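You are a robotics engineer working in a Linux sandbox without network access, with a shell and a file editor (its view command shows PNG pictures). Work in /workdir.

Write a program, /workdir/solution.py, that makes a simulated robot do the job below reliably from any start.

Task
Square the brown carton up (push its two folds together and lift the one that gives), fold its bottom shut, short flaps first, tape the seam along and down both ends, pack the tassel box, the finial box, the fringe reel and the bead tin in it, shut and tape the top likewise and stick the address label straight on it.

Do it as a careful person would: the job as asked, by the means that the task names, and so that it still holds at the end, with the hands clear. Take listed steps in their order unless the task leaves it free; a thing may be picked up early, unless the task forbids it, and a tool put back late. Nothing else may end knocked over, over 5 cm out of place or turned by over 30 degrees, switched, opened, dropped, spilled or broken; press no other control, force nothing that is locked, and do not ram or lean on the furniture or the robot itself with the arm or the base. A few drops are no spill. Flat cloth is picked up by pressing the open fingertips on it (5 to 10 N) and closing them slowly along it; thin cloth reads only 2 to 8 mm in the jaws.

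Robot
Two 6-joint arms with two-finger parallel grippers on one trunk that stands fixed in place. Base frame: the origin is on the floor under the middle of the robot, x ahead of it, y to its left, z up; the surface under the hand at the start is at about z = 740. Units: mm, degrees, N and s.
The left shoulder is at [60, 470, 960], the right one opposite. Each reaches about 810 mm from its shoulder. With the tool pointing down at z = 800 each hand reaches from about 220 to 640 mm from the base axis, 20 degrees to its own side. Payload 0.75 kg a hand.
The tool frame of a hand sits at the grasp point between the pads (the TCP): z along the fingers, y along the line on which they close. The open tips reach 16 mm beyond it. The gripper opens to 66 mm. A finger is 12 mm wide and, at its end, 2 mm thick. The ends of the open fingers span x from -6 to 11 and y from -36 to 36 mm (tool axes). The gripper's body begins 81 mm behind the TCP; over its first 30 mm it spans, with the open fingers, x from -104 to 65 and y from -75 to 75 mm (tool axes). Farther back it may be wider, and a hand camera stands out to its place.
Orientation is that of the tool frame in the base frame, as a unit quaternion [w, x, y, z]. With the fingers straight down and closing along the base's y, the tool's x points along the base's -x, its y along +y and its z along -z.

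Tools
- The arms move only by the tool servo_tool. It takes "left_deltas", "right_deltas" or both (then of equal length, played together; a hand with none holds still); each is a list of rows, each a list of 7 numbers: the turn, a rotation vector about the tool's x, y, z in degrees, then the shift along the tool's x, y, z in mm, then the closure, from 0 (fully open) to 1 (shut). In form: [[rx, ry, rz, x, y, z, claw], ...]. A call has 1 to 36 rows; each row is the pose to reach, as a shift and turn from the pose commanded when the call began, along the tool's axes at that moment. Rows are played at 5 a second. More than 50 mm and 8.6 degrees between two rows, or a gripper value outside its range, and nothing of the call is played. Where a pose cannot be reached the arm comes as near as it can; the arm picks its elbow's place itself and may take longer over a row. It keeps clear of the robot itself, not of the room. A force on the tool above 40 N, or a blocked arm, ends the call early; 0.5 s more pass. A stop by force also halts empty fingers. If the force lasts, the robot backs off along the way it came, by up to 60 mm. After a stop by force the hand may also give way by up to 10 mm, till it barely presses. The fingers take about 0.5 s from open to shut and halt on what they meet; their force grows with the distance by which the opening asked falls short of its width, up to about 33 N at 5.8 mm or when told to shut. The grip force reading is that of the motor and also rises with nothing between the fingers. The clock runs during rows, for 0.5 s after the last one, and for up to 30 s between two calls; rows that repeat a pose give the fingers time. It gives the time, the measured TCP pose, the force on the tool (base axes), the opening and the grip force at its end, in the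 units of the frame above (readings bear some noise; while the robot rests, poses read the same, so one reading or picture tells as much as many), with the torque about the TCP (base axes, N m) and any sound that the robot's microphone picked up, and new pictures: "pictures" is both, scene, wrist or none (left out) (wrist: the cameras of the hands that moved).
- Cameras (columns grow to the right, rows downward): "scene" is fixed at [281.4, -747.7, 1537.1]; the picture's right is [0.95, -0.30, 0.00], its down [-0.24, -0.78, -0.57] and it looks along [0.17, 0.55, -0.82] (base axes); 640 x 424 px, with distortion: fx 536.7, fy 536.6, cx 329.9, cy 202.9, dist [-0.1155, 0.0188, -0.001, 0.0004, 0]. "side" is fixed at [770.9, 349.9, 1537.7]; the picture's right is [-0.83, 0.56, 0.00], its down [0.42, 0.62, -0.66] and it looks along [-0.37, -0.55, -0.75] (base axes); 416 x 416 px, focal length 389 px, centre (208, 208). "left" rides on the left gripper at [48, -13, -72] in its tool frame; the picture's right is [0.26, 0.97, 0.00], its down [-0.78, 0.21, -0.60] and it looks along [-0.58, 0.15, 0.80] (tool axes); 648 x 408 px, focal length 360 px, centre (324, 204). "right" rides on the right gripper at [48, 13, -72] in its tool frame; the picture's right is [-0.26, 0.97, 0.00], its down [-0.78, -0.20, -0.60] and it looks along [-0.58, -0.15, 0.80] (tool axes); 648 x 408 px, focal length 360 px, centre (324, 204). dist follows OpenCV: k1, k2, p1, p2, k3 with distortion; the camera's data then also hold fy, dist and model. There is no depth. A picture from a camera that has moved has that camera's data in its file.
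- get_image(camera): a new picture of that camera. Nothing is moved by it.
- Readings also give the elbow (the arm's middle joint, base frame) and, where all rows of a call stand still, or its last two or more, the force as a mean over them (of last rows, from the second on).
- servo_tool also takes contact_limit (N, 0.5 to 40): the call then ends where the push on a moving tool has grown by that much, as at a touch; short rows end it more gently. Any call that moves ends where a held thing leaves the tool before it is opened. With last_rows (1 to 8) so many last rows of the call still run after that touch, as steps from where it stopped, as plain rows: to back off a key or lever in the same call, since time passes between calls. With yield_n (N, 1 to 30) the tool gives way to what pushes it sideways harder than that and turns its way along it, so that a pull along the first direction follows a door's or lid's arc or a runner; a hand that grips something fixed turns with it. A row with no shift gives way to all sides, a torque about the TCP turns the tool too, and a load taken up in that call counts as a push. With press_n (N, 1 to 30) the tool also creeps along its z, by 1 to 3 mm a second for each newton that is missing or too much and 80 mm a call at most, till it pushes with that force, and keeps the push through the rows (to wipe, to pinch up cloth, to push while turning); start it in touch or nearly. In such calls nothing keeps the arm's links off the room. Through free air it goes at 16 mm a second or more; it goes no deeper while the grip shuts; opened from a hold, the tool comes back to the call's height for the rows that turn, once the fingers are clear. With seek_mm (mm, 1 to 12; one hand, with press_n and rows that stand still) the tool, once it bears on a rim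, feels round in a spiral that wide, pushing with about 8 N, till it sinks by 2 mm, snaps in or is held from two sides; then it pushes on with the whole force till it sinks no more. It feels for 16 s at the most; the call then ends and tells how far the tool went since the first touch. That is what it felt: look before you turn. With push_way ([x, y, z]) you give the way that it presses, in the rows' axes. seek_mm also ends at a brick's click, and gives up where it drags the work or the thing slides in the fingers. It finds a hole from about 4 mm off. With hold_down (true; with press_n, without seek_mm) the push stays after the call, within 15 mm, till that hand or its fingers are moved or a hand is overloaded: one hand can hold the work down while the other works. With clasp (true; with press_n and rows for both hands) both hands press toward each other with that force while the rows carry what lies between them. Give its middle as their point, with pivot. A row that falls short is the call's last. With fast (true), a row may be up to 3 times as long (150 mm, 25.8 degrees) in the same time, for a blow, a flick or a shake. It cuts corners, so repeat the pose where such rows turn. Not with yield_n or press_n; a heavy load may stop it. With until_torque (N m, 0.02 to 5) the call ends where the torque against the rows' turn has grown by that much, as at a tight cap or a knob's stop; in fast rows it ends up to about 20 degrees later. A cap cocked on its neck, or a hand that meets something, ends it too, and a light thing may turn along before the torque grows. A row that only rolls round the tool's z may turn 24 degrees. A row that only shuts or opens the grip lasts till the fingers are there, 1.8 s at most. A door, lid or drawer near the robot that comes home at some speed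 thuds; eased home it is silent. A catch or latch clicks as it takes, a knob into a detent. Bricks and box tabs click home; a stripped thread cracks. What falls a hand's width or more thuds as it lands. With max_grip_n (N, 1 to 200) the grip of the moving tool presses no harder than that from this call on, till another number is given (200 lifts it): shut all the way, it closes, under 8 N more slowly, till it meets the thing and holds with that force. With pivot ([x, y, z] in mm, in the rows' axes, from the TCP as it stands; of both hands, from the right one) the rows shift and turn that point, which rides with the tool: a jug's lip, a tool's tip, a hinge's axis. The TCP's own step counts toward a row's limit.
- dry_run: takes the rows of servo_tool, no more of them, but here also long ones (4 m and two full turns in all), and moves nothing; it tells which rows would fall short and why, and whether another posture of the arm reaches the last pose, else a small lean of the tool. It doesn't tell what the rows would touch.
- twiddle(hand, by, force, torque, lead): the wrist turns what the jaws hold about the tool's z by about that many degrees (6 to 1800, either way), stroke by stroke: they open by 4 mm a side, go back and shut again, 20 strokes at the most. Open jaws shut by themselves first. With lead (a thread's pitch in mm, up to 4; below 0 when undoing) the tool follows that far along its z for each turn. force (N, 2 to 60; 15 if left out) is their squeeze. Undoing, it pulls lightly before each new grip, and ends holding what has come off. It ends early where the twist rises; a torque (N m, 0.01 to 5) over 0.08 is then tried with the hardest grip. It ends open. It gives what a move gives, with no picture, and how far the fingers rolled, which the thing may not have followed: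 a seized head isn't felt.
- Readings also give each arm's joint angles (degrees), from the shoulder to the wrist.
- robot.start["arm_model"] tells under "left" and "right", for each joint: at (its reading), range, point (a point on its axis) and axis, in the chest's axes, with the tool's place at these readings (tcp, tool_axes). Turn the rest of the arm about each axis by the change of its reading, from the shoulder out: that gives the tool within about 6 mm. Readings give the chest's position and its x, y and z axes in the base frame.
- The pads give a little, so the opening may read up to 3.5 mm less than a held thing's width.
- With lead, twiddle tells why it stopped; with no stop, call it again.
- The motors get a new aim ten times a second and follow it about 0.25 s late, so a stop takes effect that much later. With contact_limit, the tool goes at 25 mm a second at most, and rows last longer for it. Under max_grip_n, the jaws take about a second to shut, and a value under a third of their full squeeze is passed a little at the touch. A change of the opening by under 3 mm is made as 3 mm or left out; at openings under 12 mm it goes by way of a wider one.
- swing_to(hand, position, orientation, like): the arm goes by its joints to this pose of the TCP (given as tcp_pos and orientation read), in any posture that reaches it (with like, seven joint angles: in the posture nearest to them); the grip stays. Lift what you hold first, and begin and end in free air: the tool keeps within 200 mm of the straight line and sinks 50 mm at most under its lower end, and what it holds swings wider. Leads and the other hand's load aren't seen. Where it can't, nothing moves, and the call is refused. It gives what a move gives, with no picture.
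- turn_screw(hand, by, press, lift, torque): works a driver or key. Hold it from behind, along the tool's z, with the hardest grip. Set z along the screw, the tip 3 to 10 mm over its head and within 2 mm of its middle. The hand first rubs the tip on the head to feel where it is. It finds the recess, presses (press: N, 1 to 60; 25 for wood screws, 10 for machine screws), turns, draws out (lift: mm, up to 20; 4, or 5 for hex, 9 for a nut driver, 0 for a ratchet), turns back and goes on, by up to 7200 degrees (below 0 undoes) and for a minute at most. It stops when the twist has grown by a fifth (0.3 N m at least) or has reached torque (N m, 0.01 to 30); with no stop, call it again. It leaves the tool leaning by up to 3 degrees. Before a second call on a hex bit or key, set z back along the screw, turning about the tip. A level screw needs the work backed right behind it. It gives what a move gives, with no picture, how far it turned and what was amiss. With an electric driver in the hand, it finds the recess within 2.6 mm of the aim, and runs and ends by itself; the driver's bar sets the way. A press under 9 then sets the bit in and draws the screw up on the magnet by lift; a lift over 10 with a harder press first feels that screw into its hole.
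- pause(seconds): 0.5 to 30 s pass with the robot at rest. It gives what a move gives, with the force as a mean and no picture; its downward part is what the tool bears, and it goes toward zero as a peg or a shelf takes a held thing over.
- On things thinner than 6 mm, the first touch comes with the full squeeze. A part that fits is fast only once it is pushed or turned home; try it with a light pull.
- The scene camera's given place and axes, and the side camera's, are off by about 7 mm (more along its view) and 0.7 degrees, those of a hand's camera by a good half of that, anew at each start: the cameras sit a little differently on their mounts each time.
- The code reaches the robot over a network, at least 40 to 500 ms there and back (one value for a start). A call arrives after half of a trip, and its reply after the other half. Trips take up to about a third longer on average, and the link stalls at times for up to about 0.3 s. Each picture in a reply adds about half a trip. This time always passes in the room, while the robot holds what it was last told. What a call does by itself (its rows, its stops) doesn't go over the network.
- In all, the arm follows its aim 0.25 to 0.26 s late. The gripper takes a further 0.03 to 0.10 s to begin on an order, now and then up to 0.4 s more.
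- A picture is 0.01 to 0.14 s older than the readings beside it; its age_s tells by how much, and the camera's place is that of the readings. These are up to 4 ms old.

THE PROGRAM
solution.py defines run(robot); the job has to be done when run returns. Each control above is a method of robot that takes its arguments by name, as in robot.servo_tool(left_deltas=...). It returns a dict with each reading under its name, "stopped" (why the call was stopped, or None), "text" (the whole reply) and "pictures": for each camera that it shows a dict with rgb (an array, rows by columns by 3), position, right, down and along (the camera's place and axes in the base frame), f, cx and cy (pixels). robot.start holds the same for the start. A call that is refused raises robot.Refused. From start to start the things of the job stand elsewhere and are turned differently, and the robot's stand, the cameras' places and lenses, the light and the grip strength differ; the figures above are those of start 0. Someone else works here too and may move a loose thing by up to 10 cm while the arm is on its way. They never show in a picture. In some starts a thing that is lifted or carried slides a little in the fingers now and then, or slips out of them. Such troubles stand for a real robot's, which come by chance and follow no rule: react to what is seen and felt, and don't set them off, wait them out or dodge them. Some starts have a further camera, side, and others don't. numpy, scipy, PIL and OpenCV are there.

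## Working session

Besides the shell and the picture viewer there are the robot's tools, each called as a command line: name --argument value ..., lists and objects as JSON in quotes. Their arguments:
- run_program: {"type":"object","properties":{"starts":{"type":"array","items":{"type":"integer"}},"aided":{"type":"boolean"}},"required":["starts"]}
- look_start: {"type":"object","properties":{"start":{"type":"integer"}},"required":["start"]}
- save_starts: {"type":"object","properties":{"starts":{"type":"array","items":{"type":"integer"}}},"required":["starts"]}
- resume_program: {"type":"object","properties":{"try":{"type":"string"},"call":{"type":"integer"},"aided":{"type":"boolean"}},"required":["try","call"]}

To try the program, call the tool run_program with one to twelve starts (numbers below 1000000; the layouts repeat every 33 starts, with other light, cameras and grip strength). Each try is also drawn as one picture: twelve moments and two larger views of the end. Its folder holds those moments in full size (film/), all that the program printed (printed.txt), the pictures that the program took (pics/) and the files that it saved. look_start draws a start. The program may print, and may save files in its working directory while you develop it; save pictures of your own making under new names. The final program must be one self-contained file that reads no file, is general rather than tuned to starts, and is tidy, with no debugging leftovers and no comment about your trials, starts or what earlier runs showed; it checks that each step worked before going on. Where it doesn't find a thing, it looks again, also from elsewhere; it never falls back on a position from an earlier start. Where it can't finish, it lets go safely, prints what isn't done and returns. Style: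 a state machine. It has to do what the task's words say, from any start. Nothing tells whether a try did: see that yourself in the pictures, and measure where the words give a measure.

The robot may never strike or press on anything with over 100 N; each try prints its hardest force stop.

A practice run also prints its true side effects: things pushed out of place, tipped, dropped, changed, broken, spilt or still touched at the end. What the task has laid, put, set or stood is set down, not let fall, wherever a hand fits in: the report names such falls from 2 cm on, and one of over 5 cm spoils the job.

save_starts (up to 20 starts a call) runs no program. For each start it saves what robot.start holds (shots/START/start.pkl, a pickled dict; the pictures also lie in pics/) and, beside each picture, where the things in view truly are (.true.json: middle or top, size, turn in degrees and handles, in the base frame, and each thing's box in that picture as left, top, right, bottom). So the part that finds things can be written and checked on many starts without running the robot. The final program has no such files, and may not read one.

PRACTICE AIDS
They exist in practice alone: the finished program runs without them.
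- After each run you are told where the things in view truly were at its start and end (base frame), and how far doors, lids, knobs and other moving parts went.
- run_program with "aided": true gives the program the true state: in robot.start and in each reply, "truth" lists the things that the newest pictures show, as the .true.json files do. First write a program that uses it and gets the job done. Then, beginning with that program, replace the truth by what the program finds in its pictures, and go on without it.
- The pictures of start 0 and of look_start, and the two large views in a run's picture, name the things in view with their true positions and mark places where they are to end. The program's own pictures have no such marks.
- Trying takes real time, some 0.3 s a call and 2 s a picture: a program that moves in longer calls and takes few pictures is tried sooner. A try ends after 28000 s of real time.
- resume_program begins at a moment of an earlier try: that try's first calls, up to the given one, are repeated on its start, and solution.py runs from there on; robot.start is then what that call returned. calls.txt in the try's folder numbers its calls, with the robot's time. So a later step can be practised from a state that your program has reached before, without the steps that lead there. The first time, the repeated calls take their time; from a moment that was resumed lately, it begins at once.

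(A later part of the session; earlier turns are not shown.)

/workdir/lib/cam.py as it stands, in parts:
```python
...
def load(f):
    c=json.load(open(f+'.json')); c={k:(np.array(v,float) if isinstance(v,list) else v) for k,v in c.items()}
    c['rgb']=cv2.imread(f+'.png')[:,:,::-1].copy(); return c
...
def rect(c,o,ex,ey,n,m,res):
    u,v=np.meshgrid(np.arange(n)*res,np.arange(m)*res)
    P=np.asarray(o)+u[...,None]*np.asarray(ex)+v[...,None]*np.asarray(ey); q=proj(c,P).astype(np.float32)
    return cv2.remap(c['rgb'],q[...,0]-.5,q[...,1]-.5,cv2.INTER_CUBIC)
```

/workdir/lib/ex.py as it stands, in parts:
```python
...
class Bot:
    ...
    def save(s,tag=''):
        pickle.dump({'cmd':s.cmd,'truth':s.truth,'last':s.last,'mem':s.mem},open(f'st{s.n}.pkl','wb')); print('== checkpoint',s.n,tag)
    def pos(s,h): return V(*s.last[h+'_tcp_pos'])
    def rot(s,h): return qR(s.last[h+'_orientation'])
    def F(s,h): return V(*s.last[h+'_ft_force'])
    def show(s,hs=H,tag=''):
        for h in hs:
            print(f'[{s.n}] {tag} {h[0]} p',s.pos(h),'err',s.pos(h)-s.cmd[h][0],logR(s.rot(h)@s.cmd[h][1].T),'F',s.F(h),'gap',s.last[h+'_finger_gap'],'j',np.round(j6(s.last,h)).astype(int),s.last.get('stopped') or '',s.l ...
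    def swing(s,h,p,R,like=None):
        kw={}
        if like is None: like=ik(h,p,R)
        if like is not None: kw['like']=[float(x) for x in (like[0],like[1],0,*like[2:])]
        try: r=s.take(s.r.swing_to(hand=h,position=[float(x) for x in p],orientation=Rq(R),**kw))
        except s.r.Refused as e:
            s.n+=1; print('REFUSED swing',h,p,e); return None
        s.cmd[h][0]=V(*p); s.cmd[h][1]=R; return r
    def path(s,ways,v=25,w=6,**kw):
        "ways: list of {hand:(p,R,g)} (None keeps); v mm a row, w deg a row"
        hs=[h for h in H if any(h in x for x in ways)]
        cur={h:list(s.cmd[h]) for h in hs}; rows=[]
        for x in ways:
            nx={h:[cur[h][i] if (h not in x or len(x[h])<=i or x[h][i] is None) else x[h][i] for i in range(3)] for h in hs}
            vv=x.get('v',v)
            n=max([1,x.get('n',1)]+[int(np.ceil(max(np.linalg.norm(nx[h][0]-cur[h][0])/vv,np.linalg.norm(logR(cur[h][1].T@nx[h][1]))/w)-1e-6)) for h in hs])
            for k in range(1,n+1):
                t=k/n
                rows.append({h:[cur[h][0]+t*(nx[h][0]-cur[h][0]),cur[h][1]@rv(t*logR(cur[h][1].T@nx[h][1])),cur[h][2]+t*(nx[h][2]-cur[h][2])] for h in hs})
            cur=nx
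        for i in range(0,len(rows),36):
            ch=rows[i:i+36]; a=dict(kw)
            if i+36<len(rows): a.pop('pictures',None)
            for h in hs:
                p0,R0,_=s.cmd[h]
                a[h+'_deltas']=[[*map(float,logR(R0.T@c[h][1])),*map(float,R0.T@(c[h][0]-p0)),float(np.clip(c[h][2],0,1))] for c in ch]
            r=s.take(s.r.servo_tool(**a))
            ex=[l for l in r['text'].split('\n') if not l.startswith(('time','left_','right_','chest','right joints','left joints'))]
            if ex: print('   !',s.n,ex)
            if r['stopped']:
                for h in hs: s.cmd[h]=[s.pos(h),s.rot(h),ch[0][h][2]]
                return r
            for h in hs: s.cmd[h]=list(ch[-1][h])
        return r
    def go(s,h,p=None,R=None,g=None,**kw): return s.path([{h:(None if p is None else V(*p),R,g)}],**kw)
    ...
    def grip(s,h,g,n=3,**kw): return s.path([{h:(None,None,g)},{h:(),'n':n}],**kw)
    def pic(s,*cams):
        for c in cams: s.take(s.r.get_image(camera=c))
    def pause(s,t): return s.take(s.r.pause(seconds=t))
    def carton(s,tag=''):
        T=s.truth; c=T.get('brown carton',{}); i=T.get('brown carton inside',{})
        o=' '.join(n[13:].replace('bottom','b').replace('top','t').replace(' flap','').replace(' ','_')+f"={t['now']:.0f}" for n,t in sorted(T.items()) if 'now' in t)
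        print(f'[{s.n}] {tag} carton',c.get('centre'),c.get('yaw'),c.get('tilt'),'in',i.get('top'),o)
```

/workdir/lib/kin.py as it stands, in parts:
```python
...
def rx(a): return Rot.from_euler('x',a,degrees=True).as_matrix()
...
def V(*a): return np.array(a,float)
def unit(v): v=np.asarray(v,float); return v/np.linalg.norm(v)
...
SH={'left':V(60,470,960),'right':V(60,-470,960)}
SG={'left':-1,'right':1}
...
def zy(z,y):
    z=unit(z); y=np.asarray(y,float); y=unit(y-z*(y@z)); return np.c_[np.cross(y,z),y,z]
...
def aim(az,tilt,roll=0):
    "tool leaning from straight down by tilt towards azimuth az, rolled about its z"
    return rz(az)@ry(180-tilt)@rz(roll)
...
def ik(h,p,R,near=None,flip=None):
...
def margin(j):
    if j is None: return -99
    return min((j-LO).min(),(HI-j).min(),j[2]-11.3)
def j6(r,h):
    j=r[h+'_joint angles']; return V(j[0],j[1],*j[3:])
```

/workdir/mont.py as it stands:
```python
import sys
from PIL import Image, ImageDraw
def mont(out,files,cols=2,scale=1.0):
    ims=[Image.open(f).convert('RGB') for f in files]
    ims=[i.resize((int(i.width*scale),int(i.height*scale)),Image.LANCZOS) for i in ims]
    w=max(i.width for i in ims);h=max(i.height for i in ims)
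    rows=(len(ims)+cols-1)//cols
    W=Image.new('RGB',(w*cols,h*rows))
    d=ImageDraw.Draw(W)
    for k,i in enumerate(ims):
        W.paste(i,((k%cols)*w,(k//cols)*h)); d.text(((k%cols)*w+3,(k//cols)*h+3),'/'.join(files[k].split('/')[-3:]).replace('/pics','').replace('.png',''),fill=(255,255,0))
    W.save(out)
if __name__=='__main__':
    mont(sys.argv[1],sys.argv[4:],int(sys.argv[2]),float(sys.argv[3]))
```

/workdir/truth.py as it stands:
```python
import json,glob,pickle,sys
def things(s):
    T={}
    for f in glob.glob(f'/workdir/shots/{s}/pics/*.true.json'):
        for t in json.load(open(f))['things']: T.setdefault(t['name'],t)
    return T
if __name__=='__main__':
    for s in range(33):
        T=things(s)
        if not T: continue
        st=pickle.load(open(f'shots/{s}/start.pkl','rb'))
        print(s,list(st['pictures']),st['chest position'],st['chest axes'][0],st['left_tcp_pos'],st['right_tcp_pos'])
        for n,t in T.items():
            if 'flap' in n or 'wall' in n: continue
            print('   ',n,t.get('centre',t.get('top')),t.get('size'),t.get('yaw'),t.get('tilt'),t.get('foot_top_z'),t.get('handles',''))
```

View /workdir/v/a.png

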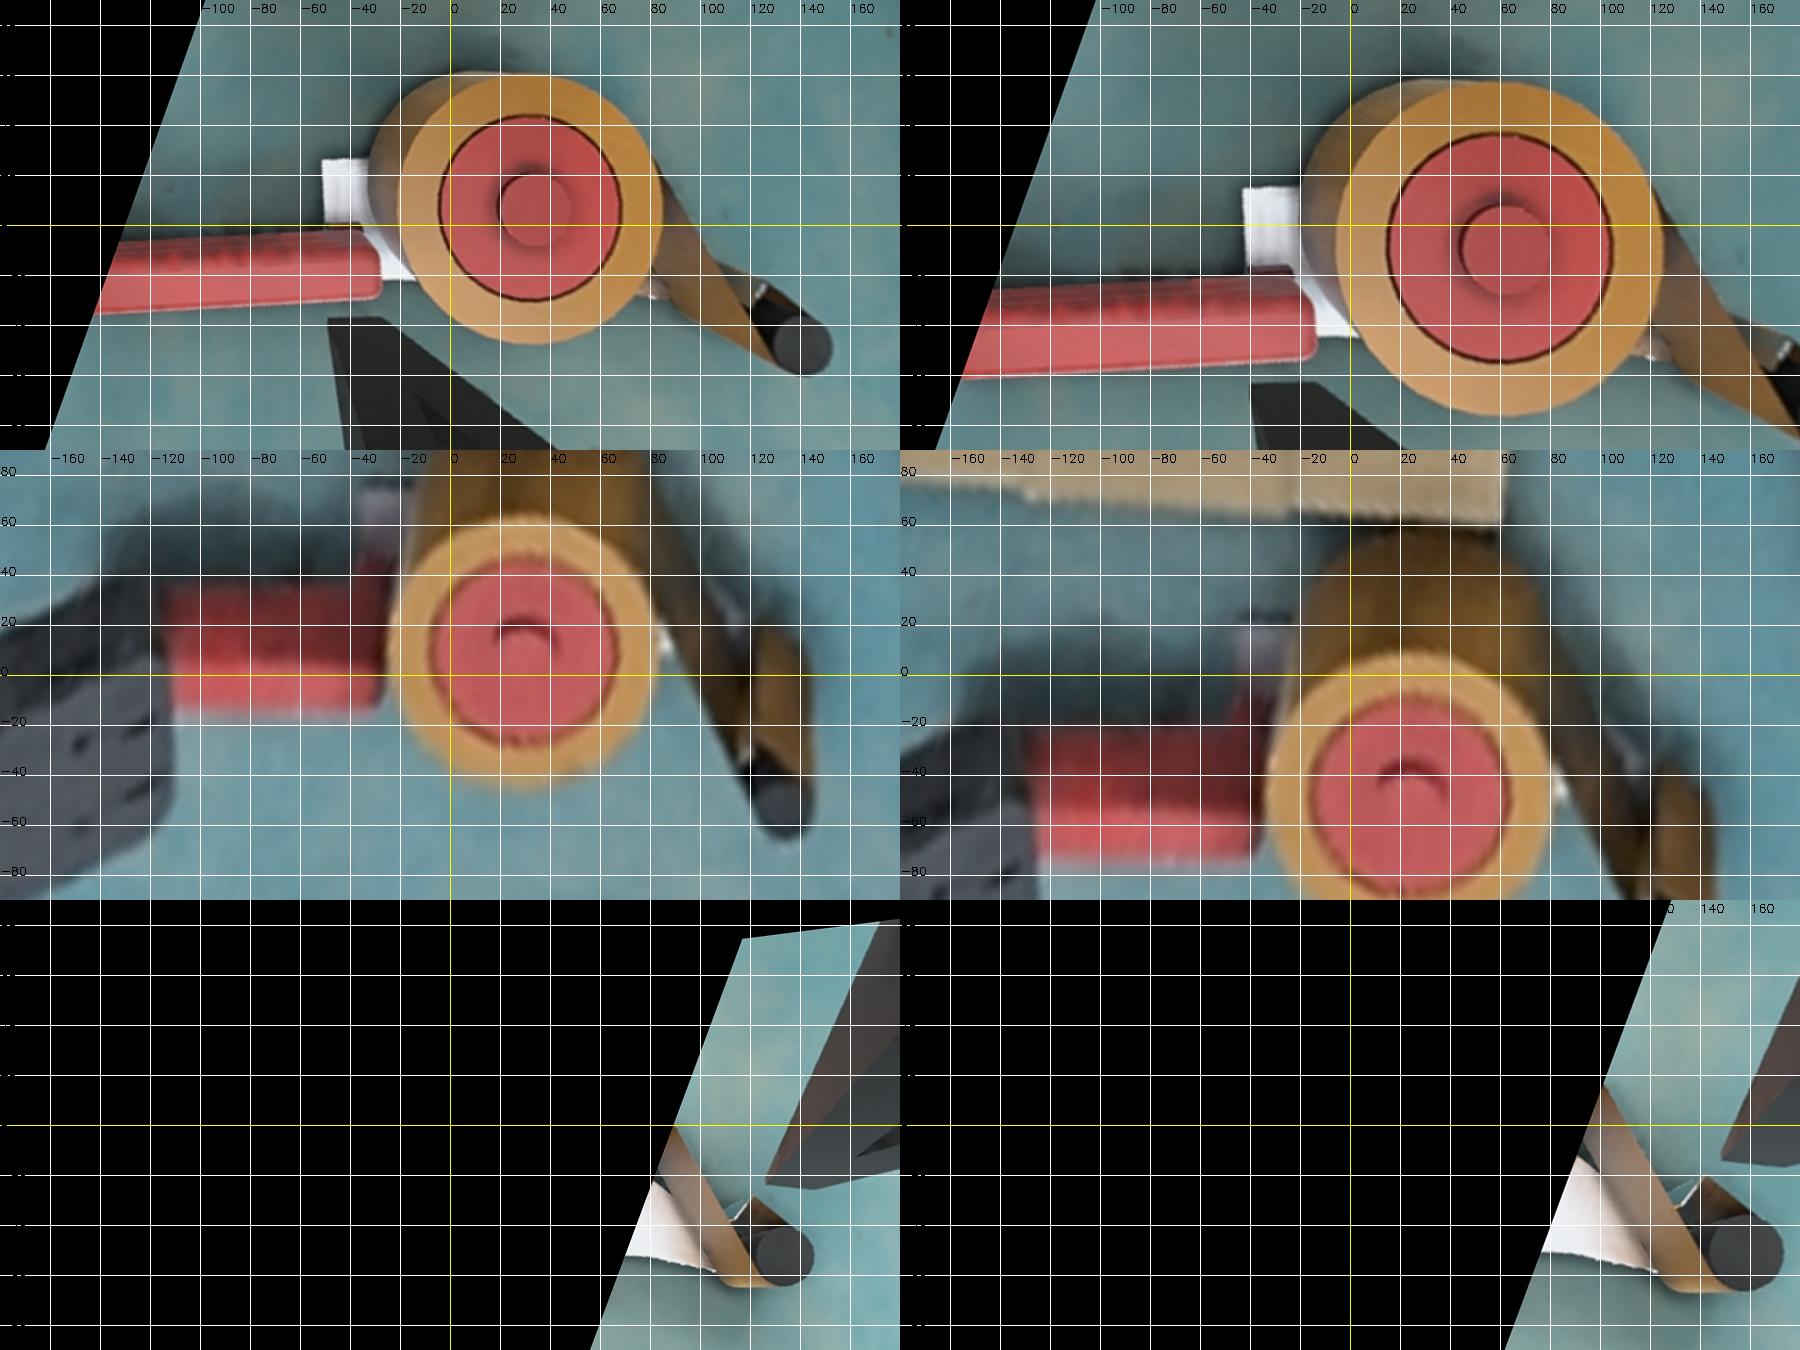

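```bash
cd /workdir
python3 - <<'E'
import sys; sys.path.insert(0,'lib')
from cam import *; from kin import *
out=[]
for s in [0,2,3,4,6,8,9,11,14,16,19,20]:
    c=load(f'shots/{s}/pics/000_side' if s in (3,4,6) else f'shots/{s}/pics/000_scene')
    im=rect(c,V(900,450,742),V(0,-1,0),V(-1,0,0),620,380,2.)
    for x in range(200,900,100):
        cv2.line(im,(0,(900-x)//2),(620,(900-x)//2),(255,255,255),1); cv2.putText(im,str(x),(0,(900-x)//2),0,.4,(255,255,0))
    for y in range(-700,500,100):
        cv2.line(im,((450-y)//2,0),((450-y)//2,380),(255,255,255) if y else (255,0,0),1); cv2.putText(im,str(y),((450-y)//2,378),0,.4,(255,255,0))
    cv2.putText(im,str(s),(10,25),0,.9,(255,0,0),2); out.append(im)
cv2.imwrite('v/a.png',np.vstack([np.hstack(out[i:i+3]) for i in range(0,12,3)])[:,:,::-1])
E
```

```text
(no output)
```

View /workdir/v/a.png

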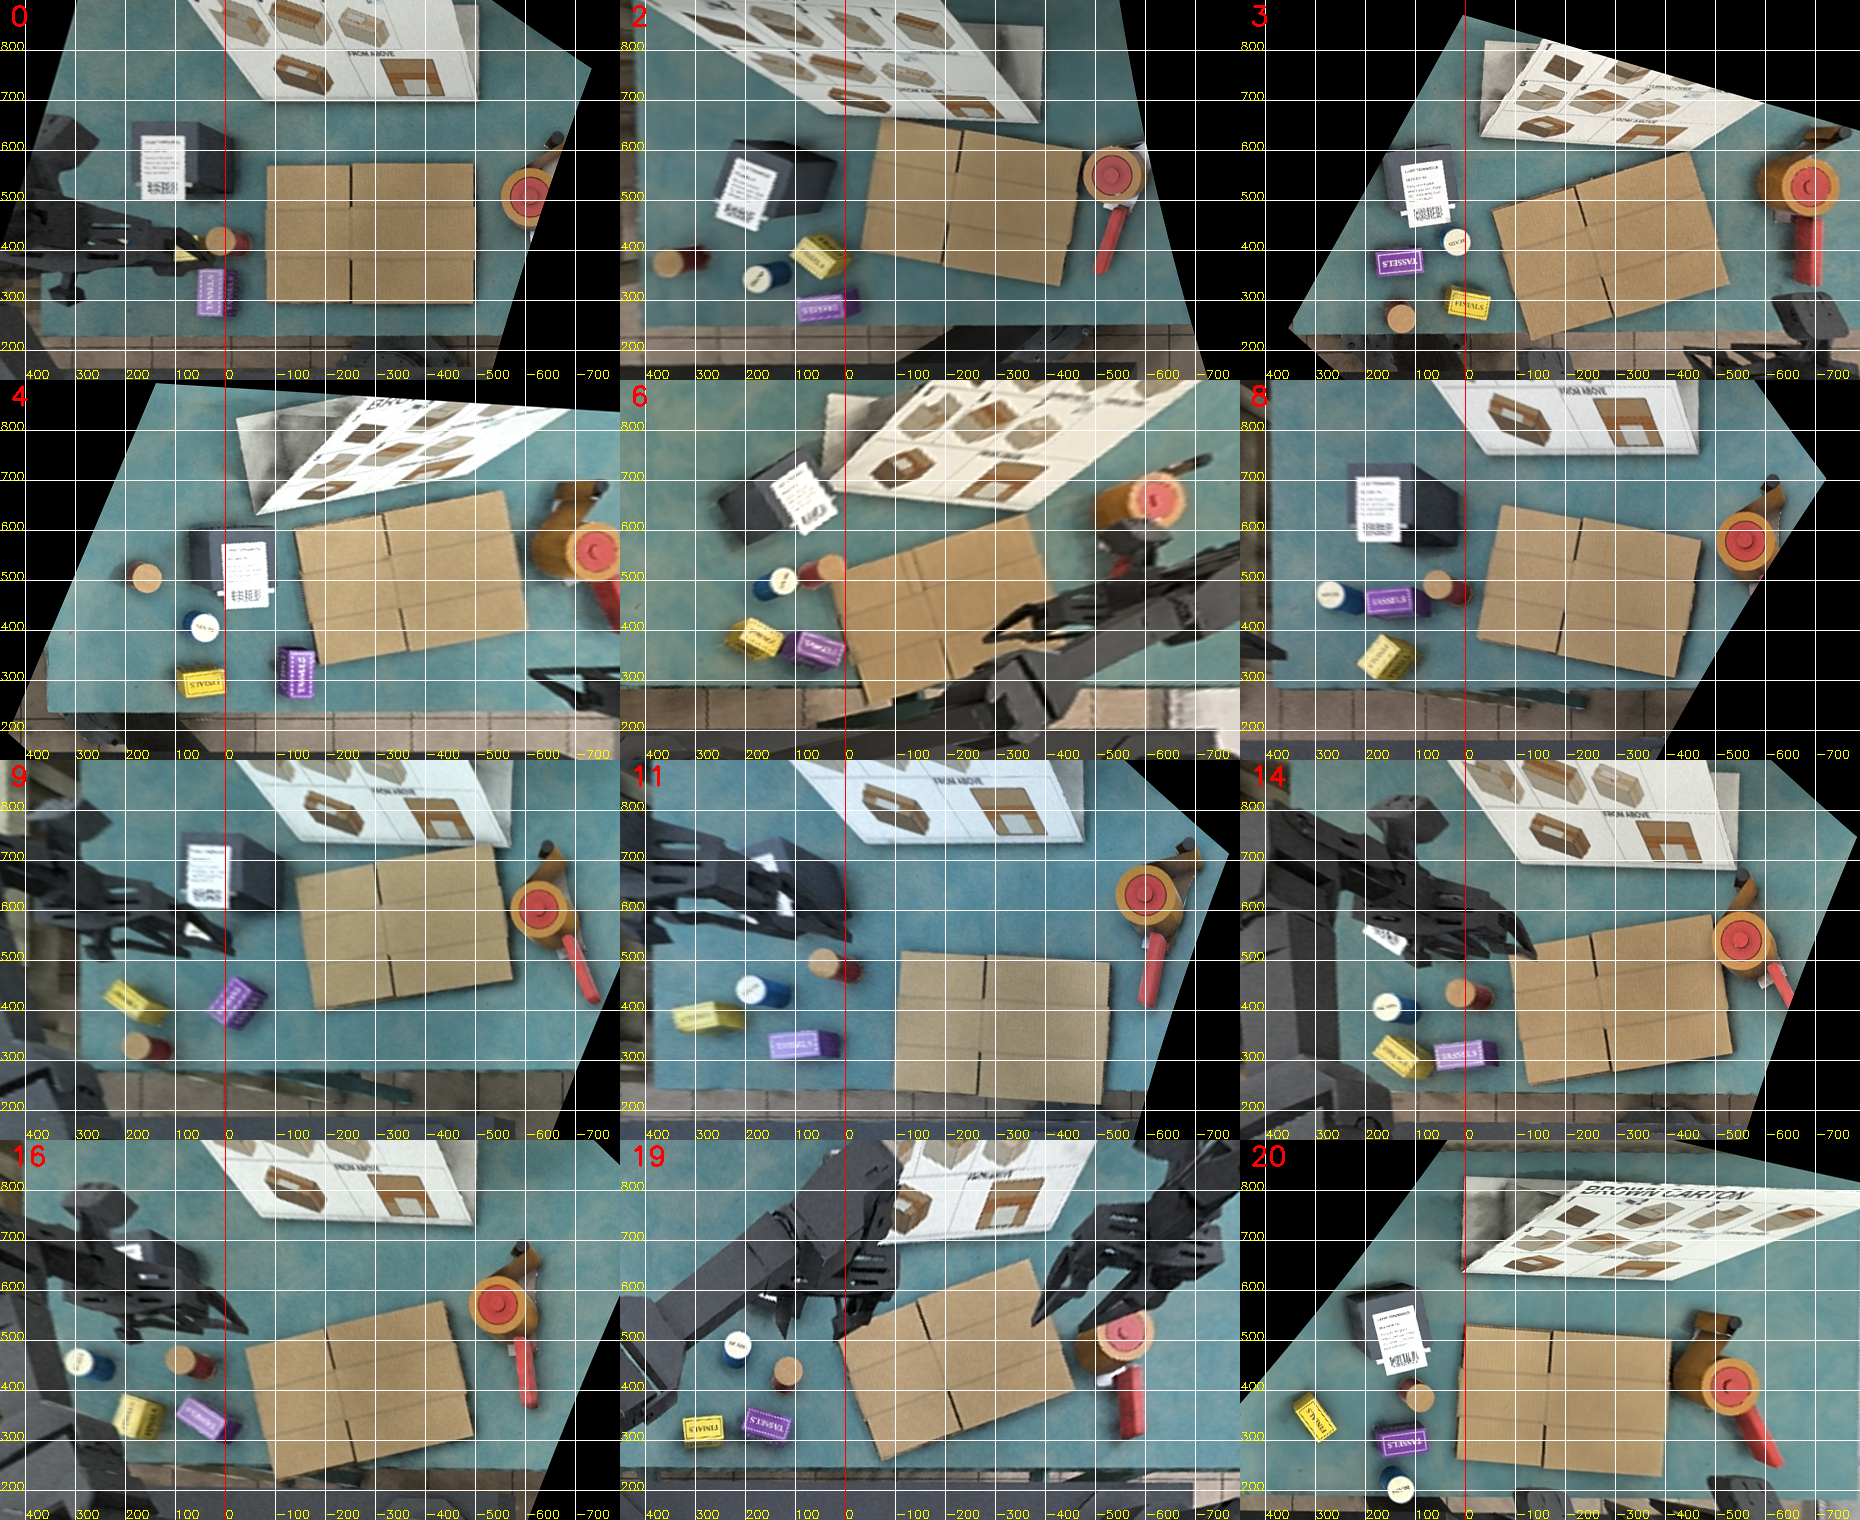

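```bash
cd /workdir; python3 truth.py | grep -A8 -E "^(18|21) " | cut -c1-100; cat > solution.py <<'E'
import sys; sys.path.insert(0,'/workdir/lib')
from ex import *
def run(robot):
    b=Bot(robot)
    c=V(*b.truth['brown carton']['centre']); X=c[0]; yl=c[1]+120; yh=c[1]-120
    RL=aim(-90,30,0); RR=aim(90,40,0)
    tip=lambda p,R: V(*p)-16*R[:,2]
    b.swing('left',tip((X,yl+22,860),RL),RL); b.swing('right',tip((X,yh-170-22,860),RR),RR)
    b.path([{'left':(tip((X,yl+22,775),RL),),'right':(tip((X,yh-192,775),RR),)}]); b.show()
    for z in (760,752,746,740):
        b.path([{'left':(tip((X,yl+22,z),RL),),'right':(tip((X,yh-192,z),RR),)}]); b.show(tag=str(z))
    b.pic('left','right','scene','side'); b.save()
    b.path([{'left':(tip((X,yl+4,746),RL),),'right':(tip((X,yh-165,746),RR),)}],v=5); b.show(); b.pic('scene','side'); b.carton()
    for th0,th1 in ((2,12),(12,30),(30,60),(60,90),(90,110)):
        b.path([{'right':(tip((X,yh-160*np.cos(np.radians(t))+3,743+160*np.sin(np.radians(t))),RR),)} for t in np.linspace(th0,th1,8)[1:]]); b.show(); b.pic('scene','side'); b.carton(str(th1)); b.save()
    b.go('right',b.cmd['right'][0]+V(0,-200,30),v=15); b.pic('scene','side'); b.carton('off')
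    b.pause(10); b.pic('scene','side'); b.carton('later')
E
```

```text
18 ['scene', 'right', 'left', 'side'] [0.3, -0.0, 960.0] [1.0, 0.0, 0.0] [363.5, 207.5, 1046.4] [389
    brown carton [435.0, -115.0, 742.0] [240.0, 101.0, 4.0] -90.0 0 [740.0, 743.0] 
    tassel box [305.0, 103.0, 755.0] [90.0, 48.0, 30.0] 164.0 0 [740.0, 770.0] 
    brown carton inside [390.0, -115.0, 828.0] [228.0, 158.0] -90.0 None None 
    finial box [437.0, 223.0, 757.0] [75.0, 45.0, 35.0] -154.0 0 [740.0, 775.0] 
    fringe reel [431.0, 52.0, 759.0] [54.0, 54.0, 38.0] 13.0 0 [740.0, 778.0] 
    bead tin [343.0, 252.0, 757.0] [54.0, 54.0, 34.0] -142.0 0 [740.0, 774.0] 
    address label [540.0, 130.0, 815.0] [76.0, 114.0, 0.0] -90.0 0 [814.0, 816.0] 
    label feeder [566.0, 130.0, 777.0] [120.0, 118.0, 75.0] -90.0 0 [740.0, 815.0] 
--
21 ['scene', 'right', 'left', 'side'] [-0.1, -0.1, 960.0] [1.0, 0.0, 0.0] [358.4, 214.8, 1008.8] [33
    brown carton [438.0, -93.0, 742.0] [240.0, 101.0, 4.0] -85.0 0 [740.0, 743.0] 
    tassel box [400.0, 104.0, 755.0] [90.0, 48.0, 30.0] -61.0 0 [740.0, 770.0] 
    brown carton inside [394.0, -97.0, 828.0] [228.0, 158.0] -85.0 None None 
    finial box [382.0, 303.0, 757.0] [75.0, 45.0, 35.0] -83.0 0 [740.0, 775.0] 
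    fringe reel [528.0, 102.0, 759.0] [54.0, 54.0, 38.0] -174.0 0 [740.0, 778.0] 
    bead tin [487.0, 220.0, 757.0] [54.0, 54.0, 34.0] 124.0 0 [740.0, 774.0] 
    address label [598.0, 219.0, 815.0] [76.0, 114.0, 0.0] -76.0 0 [814.0, 816.0] 
    label feeder [624.0, 225.0, 777.0] [120.0, 118.0, 75.0] -76.0 0 [740.0, 815.0] 
```

run_program --starts '[18]' --aided true

```text
start 18: the program ran to its end; ended at 39 s after 35 calls; force stops 1, the hardest at 40 N; side effects: none; picture: runs/005_start18/film.png
truly, at the start (base frame, mm): brown carton middle [435.0, -115.0, 742.0], turned -90.0 degrees; tassel box middle [305.0, 103.0, 755.0], turned 164.0 degrees; brown carton inside top [390.0, -115.0, 828.0], turned -90.0 degrees; finial box middle [437.0, 223.0, 757.0], turned -154.0 degrees; fringe reel middle [431.0, 52.0, 759.0], turned 13.0 degrees; bead tin middle [343.0, 252.0, 757.0], turned -142.0 degrees; address label middle [540.0, 130.0, 815.0], turned -90.0 degrees; brown carton front bottom flap middle [341.0, -115.0, 742.0], turned to 0.0 degrees (shut 90.0, open 0.0); brown carton left wall middle [435.0, -80.0, 749.0], turned to 2.0 degrees (shut 90.0, open 0.0); brown carton left bottom flap middle [345.0, -80.0, 749.0], turned to 0.0 degrees (shut 90.0, open 0.0); brown carton back wall middle [435.0, -285.0, 752.0], turned to 178.0 degrees (shut 90.0, open 0.0); brown carton back bottom flap middle [341.0, -285.0, 752.0], turned to 0.0 degrees (shut 90.0, open 0.0); brown carton left top flap middle [525.0, -80.0, 749.0], turned to 0.0 degrees (shut 90.0, open 0.0); brown carton front top flap middle [529.0, -115.0, 742.0], turned to 0.0 degrees (shut 90.0, open 0.0); brown carton back top flap middle [529.0, -285.0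, 752.0], turned to 0.0 degrees (shut 90.0, open 0.0); label feeder middle [566.0, 130.0, 777.0], turned -90.0 degrees
truly, at the end (base frame, mm): brown carton middle [439.0, -110.0, 742.0], turned -92.0 degrees; tassel box middle [305.0, 103.0, 755.0], turned 164.0 degrees; brown carton inside top [394.0, -108.0, 828.0], turned -92.0 degrees; finial box middle [437.0, 223.0, 757.0], turned -154.0 degrees; fringe reel middle [431.0, 52.0, 759.0], turned 13.0 degrees; bead tin middle [343.0, 252.0, 757.0], turned -142.0 degrees; address label middle [540.0, 130.0, 815.0], turned -90.0 degrees; brown carton left wall middle [440.0, -74.0, 749.0], turned to 2.0 degrees (shut 90.0, open 0.0); brown carton left bottom flap middle [350.0, -72.0, 749.0], turned to 0.0 degrees (shut 90.0, open 0.0); brown carton left top flap middle [530.0, -77.0, 749.0], turned to 0.0 degrees (shut 90.0, open 0.0); label feeder middle [566.0, 130.0, 777.0], turned -90.0 degrees; brown carton front bottom flap middle [345.0, -107.0, 742.0], turned to 0.0 degrees (shut 90.0, open 0.0); brown carton front top flap middle [533.0, -112.0, 742.0], turned to 0.0 degrees (shut 90.0, open 0.0); brown carton back wall middle [434.0, -279.0, 752.0], turned to 178.0 degrees (shut 90.0, open 0.0); red tape gun middle [466.0, -523.0, 769.0], turned 5.0 degrees; brown carton back top flap middle [528.0, -282.0, 752.0], turned to 0.0 degrees (shut 90.0, open 0.0)
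truly, parts that move: brown carton front bottom flap turns from 90 (shut) to 0 (open) degrees: 0 at the start, 0 to 0 on the way, 0 at the end; brown carton left wall turns from 90 (shut) to 0 (open) degrees: 2 at the start, 2 to 2 on the way, 2 at the end; brown carton left bottom flap turns from 90 (shut) to 0 (open) degrees: 0 at the start, 0 to 0 on the way, 0 at the end; brown carton back wall turns from 90 (shut) to 0 (open) degrees: 178 at the start, 178 to 178 on the way, 178 at the end; brown carton back bottom flap turns from 90 (shut) to 0 (open) degrees: 0 at the start, 0 to 0 on the way, 0 at the end; brown carton left top flap turns from 90 (shut) to 0 (open) degrees: 0 at the start, 0 to 0 on the way, 0 at the end; brown carton front top flap turns from 90 (shut) to 0 (open) degrees: 0 at the start, 0 to 0 on the way, 0 at the end; brown carton back top flap turns from 90 (shut) to 0 (open) degrees: 0 at the start, 0 to 0 on the way, 0 at the end
   ! 18 ['stops so far: 1, the hardest at 40 N']
[18]  l p [434.6  38.4 761.8] err [-0.3  0.1  0. ] [-0.   0.2 -0. ] F [ 4.2 -3.3 -0.3] gap 66.0 j [ 41  48  78  37  40 -75]  
[18]  r p [ 435.5 -384.1  829.8] err [ 0.5 -3.3 -5.5] [-0.2  0.2 -0.1] F [ 7.6 -1.  -5.5] gap 66.0 j [  -7   24  115   51   57 -133]  
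[20] 30 carton [439.0, -110.0, 742.0] -92.0 0 in [394.0, -108.0, 828.0] back_b=0 back_t=0 back_wall=178 front_b=0 front_t=0 left_b=0 left_t=0 left_wall=2 right_b=-0 right_t=-0 right_wall=2
== checkpoint 20 
   ! 21 ['stops so far: 1, the hardest at 40 N']
[21]  l p [434.6  38.4 761.8] err [-0.3  0.1  0. ] [-0.   0.2 -0. ] F [ 3.5 -3.2  0. ] gap 66.0 j [ 41  48  78  37  40 -75]  
[21]  r p [ 428.6 -327.2  883.9] err [-6.4 -4.9 -9.9] [-0.4  1.3  0.1] F [-0.8 -0.5 -5.4] gap 66.0 j [   2   16  115   49   58 -119]  
[23] 60 carton [439.0, -110.0, 742.0] -92.0 0 in [394.0, -108.0, 828.0] back_b=0 back_t=0 back_wall=178 front_b=0 front_t=0 left_b=0 left_t=0 left_wall=2 right_b=-0 right_t=-0 right_wall=2
== checkpoint 23 
   ! 24 ['stops so far: 1, the hardest at 40 N']
[24]  l p [434.5  38.5 761.8] err [-0.4  0.2  0. ] [-0.   0.2 -0. ] F [ 2.6 -1.8  0.1] gap 66.0 j [ 41  48  78  37  40 -75]  
[24]  r p [ 430.5 -248.6  908.4] err [-4.5 -6.3 -6.9] [-0.9  0.6  0.3] F [-6.2 -1.8 -0.8] gap 66.0 j [  14   15  110   50   54 -107]  
[26] 90 carton [439.0, -110.0, 742.0] -92.0 0 in [394.0, -108.0, 828.0] back_b=0 back_t=0 back_wall=178 front_b=0 front_t=0 left_b=0 left_t=0 left_wall=2 right_b=-0 right_t=-0 right_wall=2
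== checkpoint 26 
   ! 27 ['stops so far: 1, the hardest at 40 N']
[27]  l p [434.5  38.5 761.8] err [-0.4  0.2  0. ] [-0.1  0.1  0.1] F [ 2.5 -3.4 -0.1] gap 66.0 j [ 41  48  78  37  40 -75]  
[27]  r p [ 431.7 -194.7  900.7] err [-3.3 -7.1 -4.9] [-1.   0.1  0.3] F [-7.8 -5.1  0.6] gap 66.0 j [  22   18  107   51   49 -102]  
[29] 110 carton [439.0, -110.0, 742.0] -92.0 0 in [394.0, -108.0, 828.0] back_b=0 back_t=0 back_wall=178 front_b=0 front_t=0 left_b=0 left_t=0 left_wall=2 right_b=-0 right_t=-0 right_wall=2
== checkpoint 29 
   ! 30 ['stops so far: 1, the hardest at 40 N']
[32] off carton [439.0, -110.0, 742.0] -92.0 0 in [394.0, -108.0, 828.0] back_b=0 back_t=0 back_wall=178 front_b=0 front_t=0 left_b=0 left_t=0 left_wall=2 right_b=-0 right_t=-0 right_wall=2
[35] later carton [439.0, -110.0, 742.0] -92.0 0 in [394.0, -108.0, 828.0] back_b=0 back_t=0 back_wall=178 front_b=0 front_t=0 left_b=0 left_t=0 left_wall=2 right_b=-0 right_t=-0 right_wall=2
```

```bash
cd /workdir; sed -i "s/'left joints'))\]/'left joints','stops so far'))]/" lib/ex.py; cat > sh.sh <<'E'
#!/bin/bash
# sh.sh run cols scale pattern [head/tail args]: montage of a run's pictures
R=$(ls -d runs/$1* | tail -1); python3 mont.py v/a.png $2 $3 $(ls $R/pics/*.png | grep -E "$4" | grep -v /000_ | sed -n "${5:-1,100}p")
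E
chmod +x sh.sh; head -22 runs/005*/printed.txt | cut -c1-200; ./sh.sh 005 3 1 . 1,9
```

```text
[3]  l p [434.8  38.9 783.4] err [-0.2  3.9 -5.5] [0.9 0.7 0.3] F [ 2.3 -0.4  3.7] gap 66.0 j [ 42  46  79  34  41 -71]  
[3]  r p [ 431.5 -435.4  783.9] err [-3.5  1.9 -3.4] [0.  0.4 0.4] F [ 1.1 -0.2  4.4] gap 66.0 j [ -14   32  112   47   58 -138]  
[4] 760 l p [433.5  39.6 767.3] err [-1.5  4.6 -6.6] [1.1 1.  0.2] F [-1.1  1.7  4. ] gap 66.0 j [ 42  47  79  35  40 -73]  
[4] 760 r p [ 430.9 -434.1  771.9] err [-4.1  3.2 -0.4] [0.2 0.2 0.4] F [-3.3  1.3  5.6] gap 66.0 j [ -14   34  112   48   57 -140]  
[5] 752 l p [433.5  39.8 761.7] err [-1.5  4.8 -4.2] [1.  0.8 0. ] F [-4.2  6.2  8.7] gap 66.0 j [ 42  48  79  36  39 -74]  
[5] 752 r p [ 432.1 -433.3  768.8] err [-2.9  4.   4.5] [ 0.6 -0.4  0.7] F [-11.3   2.3  16. ] gap 65.1 j [ -14   35  112   49   57 -141]  
[6] 746 l p [433.8  39.5 761.6] err [-1.2  4.5  1.7] [ 0.7  0.9 -0.2] F [-7.9  9.7 15.4] gap 66.0 j [ 42  48  79  36  39 -74]  
[6] 746 r p [ 434.7 -433.8  767.5] err [-0.3  3.5  9.2] [ 0.7 -1.3  1.1] F [-12.3   1.2  25.1] gap 64.9 j [ -14   35  112   49   56 -142]  
[7] 740 l p [434.   39.4 761.4] err [-1.   4.4  7.5] [ 0.3  1.  -0.2] F [-11.3  15.8  23.3] gap 66.0 j [ 41  48  79  37  39 -75]  
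[7] 740 r p [ 438.9 -434.3  766.4] err [ 3.9  3.  14.1] [ 0.7 -2.1  1.1] F [-14.1   1.5  30.4] gap 64.9 j [ -14   36  111   50   56 -143]  
== checkpoint 11 
   ! 12 ['stops so far: 1, the hardest at 40 N', 'stopped in row 4 (left hand): the force on the tool passed its limit at 40 N (the readings are from after the stop); the commanded pose is now the mea
[12]  l p [434.9  38.3 761.8] err [0. 0. 0.] [0. 0. 0.] F [ 5.8 -5.1 -1.3] gap 66.0 j [ 41  48  78  37  40 -74] stopped in row 4 (left hand): the force on the tool passed its limit at 40 N (the readin
[12]  r p [ 442.2 -432.4  767. ] err [0. 0. 0.] [0. 0. 0.] F [-1.2  0.5  2.9] gap 66.0 j [ -14   36  111   51   56 -143] stopped in row 4 (left hand): the force on the tool passed its limit at 40 N (t
[14]  carton [435.0, -115.0, 742.0] -90.0 0 in [390.0, -115.0, 828.0] back_b=0 back_t=0 back_wall=178 front_b=0 front_t=0 left_b=0 left_t=0 left_wall=2 right_b=-0 right_t=-0 right_wall=2
   ! 15 ['stops so far: 1, the hardest at 40 N']
[15]  l p [434.7  38.3 761.8] err [-0.2  0.   0. ] [-0.   0.2 -0. ] F [ 4.3 -3.9  0.1] gap 66.0 j [ 41  48  78  37  40 -75]  
[15]  r p [ 434.7 -403.8  784. ] err [-0.3 -5.  -4.5] [-0.2  0.2 -0.2] F [ 7.3 -2.2 -6.1] gap 66.0 j [ -10   32  115   53   54 -141]  
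[17] 12 carton [439.0, -110.0, 742.0] -92.0 0 in [394.0, -108.0, 828.0] back_b=0 back_t=0 back_wall=178 front_b=0 front_t=0 left_b=0 left_t=0 left_wall=2 right_b=-0 right_t=-0 right_wall=2
== checkpoint 17 
   ! 18 ['stops so far: 1, the hardest at 40 N']
[18]  l p [434.6  38.4 761.8] err [-0.3  0.1  0. ] [-0.   0.2 -0. ] F [ 4.2 -3.3 -0.3] gap 66.0 j [ 41  48  78  37  40 -75]  
```

View /workdir/v/a.png

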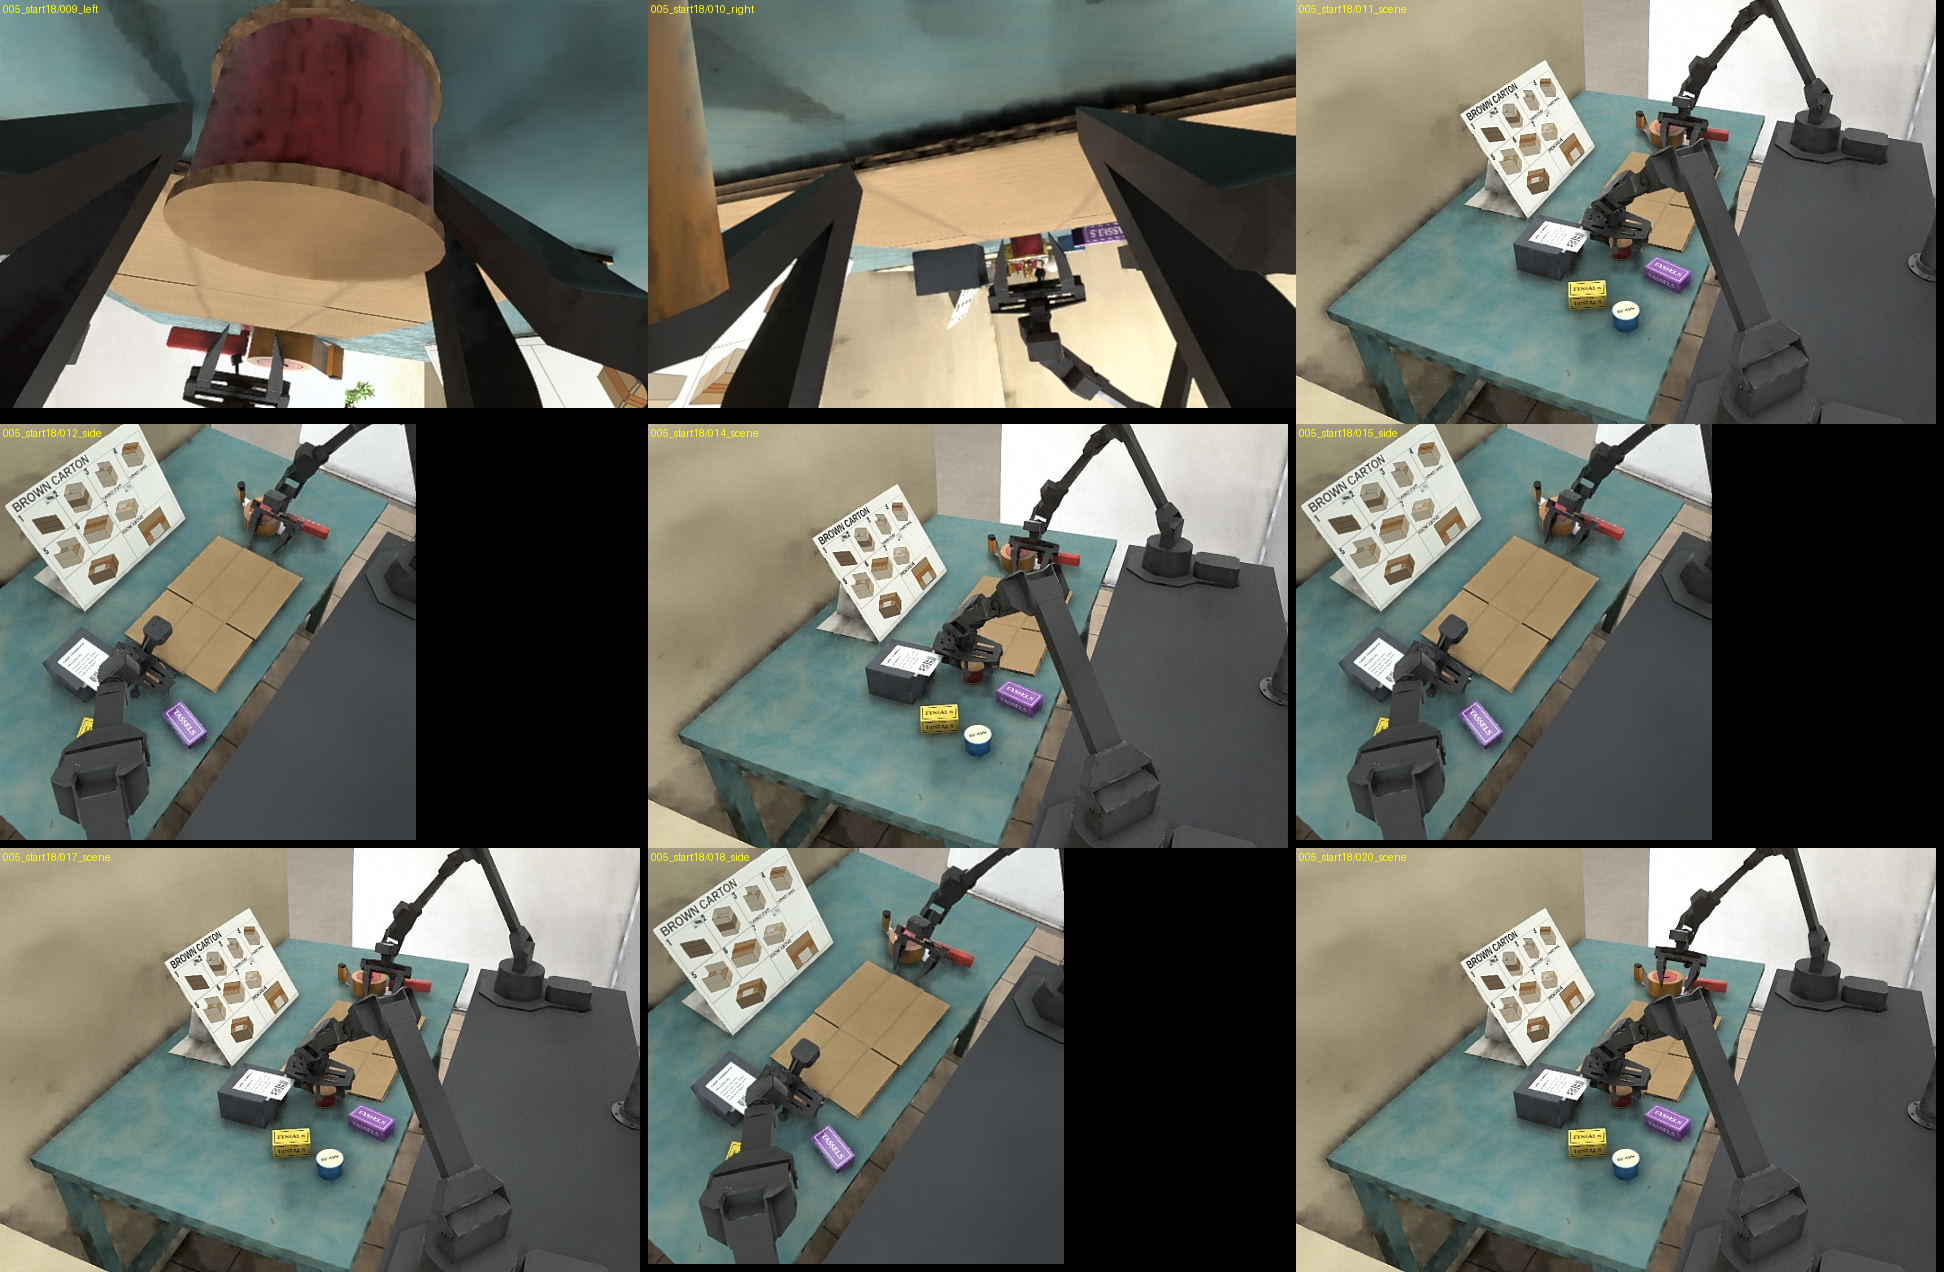

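```bash
cd /workdir; grep -m1 "stopped in row" runs/005*/printed.txt
cat > solution.py <<'E'
import sys; sys.path.insert(0,'/workdir/lib')
from ex import *
def run(robot):
    b=Bot(robot); rng=np.random.default_rng(1)
    c=V(*b.truth['brown carton']['centre'])+V(0,-85,0)
    log=[]
    for h,o in (('right','left'),('left','right')):
        b.swing(o,SH[o]+V(260,SG[o]*-60,60),aim(0,0,0)); b.grip(h,1)
        s=SG[h]; cp=V(48,13*s,-72); al=unit(V(-.58,-.15*s,.8)); rt=unit(V(-.26*s,.97,0)); C=np.c_[rt,np.cross(al,rt),al]
        poses=[]
        while len(poses)<22:
            pc=V(rng.uniform(200,560),rng.uniform(-600,0) if h=='right' else rng.uniform(-100,300),rng.uniform(940,1130))
            tg=c+V(rng.normal()*30,rng.normal()*30+(60 if h=='left' else 0),0)
            Rc=zy(tg-pc,rng.normal(size=3))@rx(-6); R=Rc@C.T; p=pc-R@cp
            j=ik(h,p,R)
            if margin(j)<8 or abs(j[3])>110 or j[4]<15 or abs(j[5])>150 or p[2]<880 or p[0]>570 or p[0]<260 or R[2,2]>0.1: continue
            poses.append((p,R,j))
        cur=j6(b.last,h)
        while poses:
            k=int(np.argmin([np.abs(q[2]-cur).max() for q in poses])); p,R,cur=poses.pop(k)
            if b.swing(h,p,R) is None: continue
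            r=b.path([{h:(),'n':2}],pictures='wrist')
            log.append((h,j6(b.last,h),b.pos(h),b.rot(h),b.cmd[h][:2],r['pictures'][h],b.F(h),b.last[h+'_moment']))
        b.swing(h,SH[h]+V(260,SG[h]*-60,60),aim(0,0,0))
    b.pic('scene','side')
    pickle.dump((log,b.pics,b.truth),open('cal.pkl','wb'))
E
```

```text
   ! 12 ['stops so far: 1, the hardest at 40 N', 'stopped in row 4 (left hand): the force on the tool passed its limit at 40 N (the readings are from after the stop); the commanded pose is now the measured one']
```

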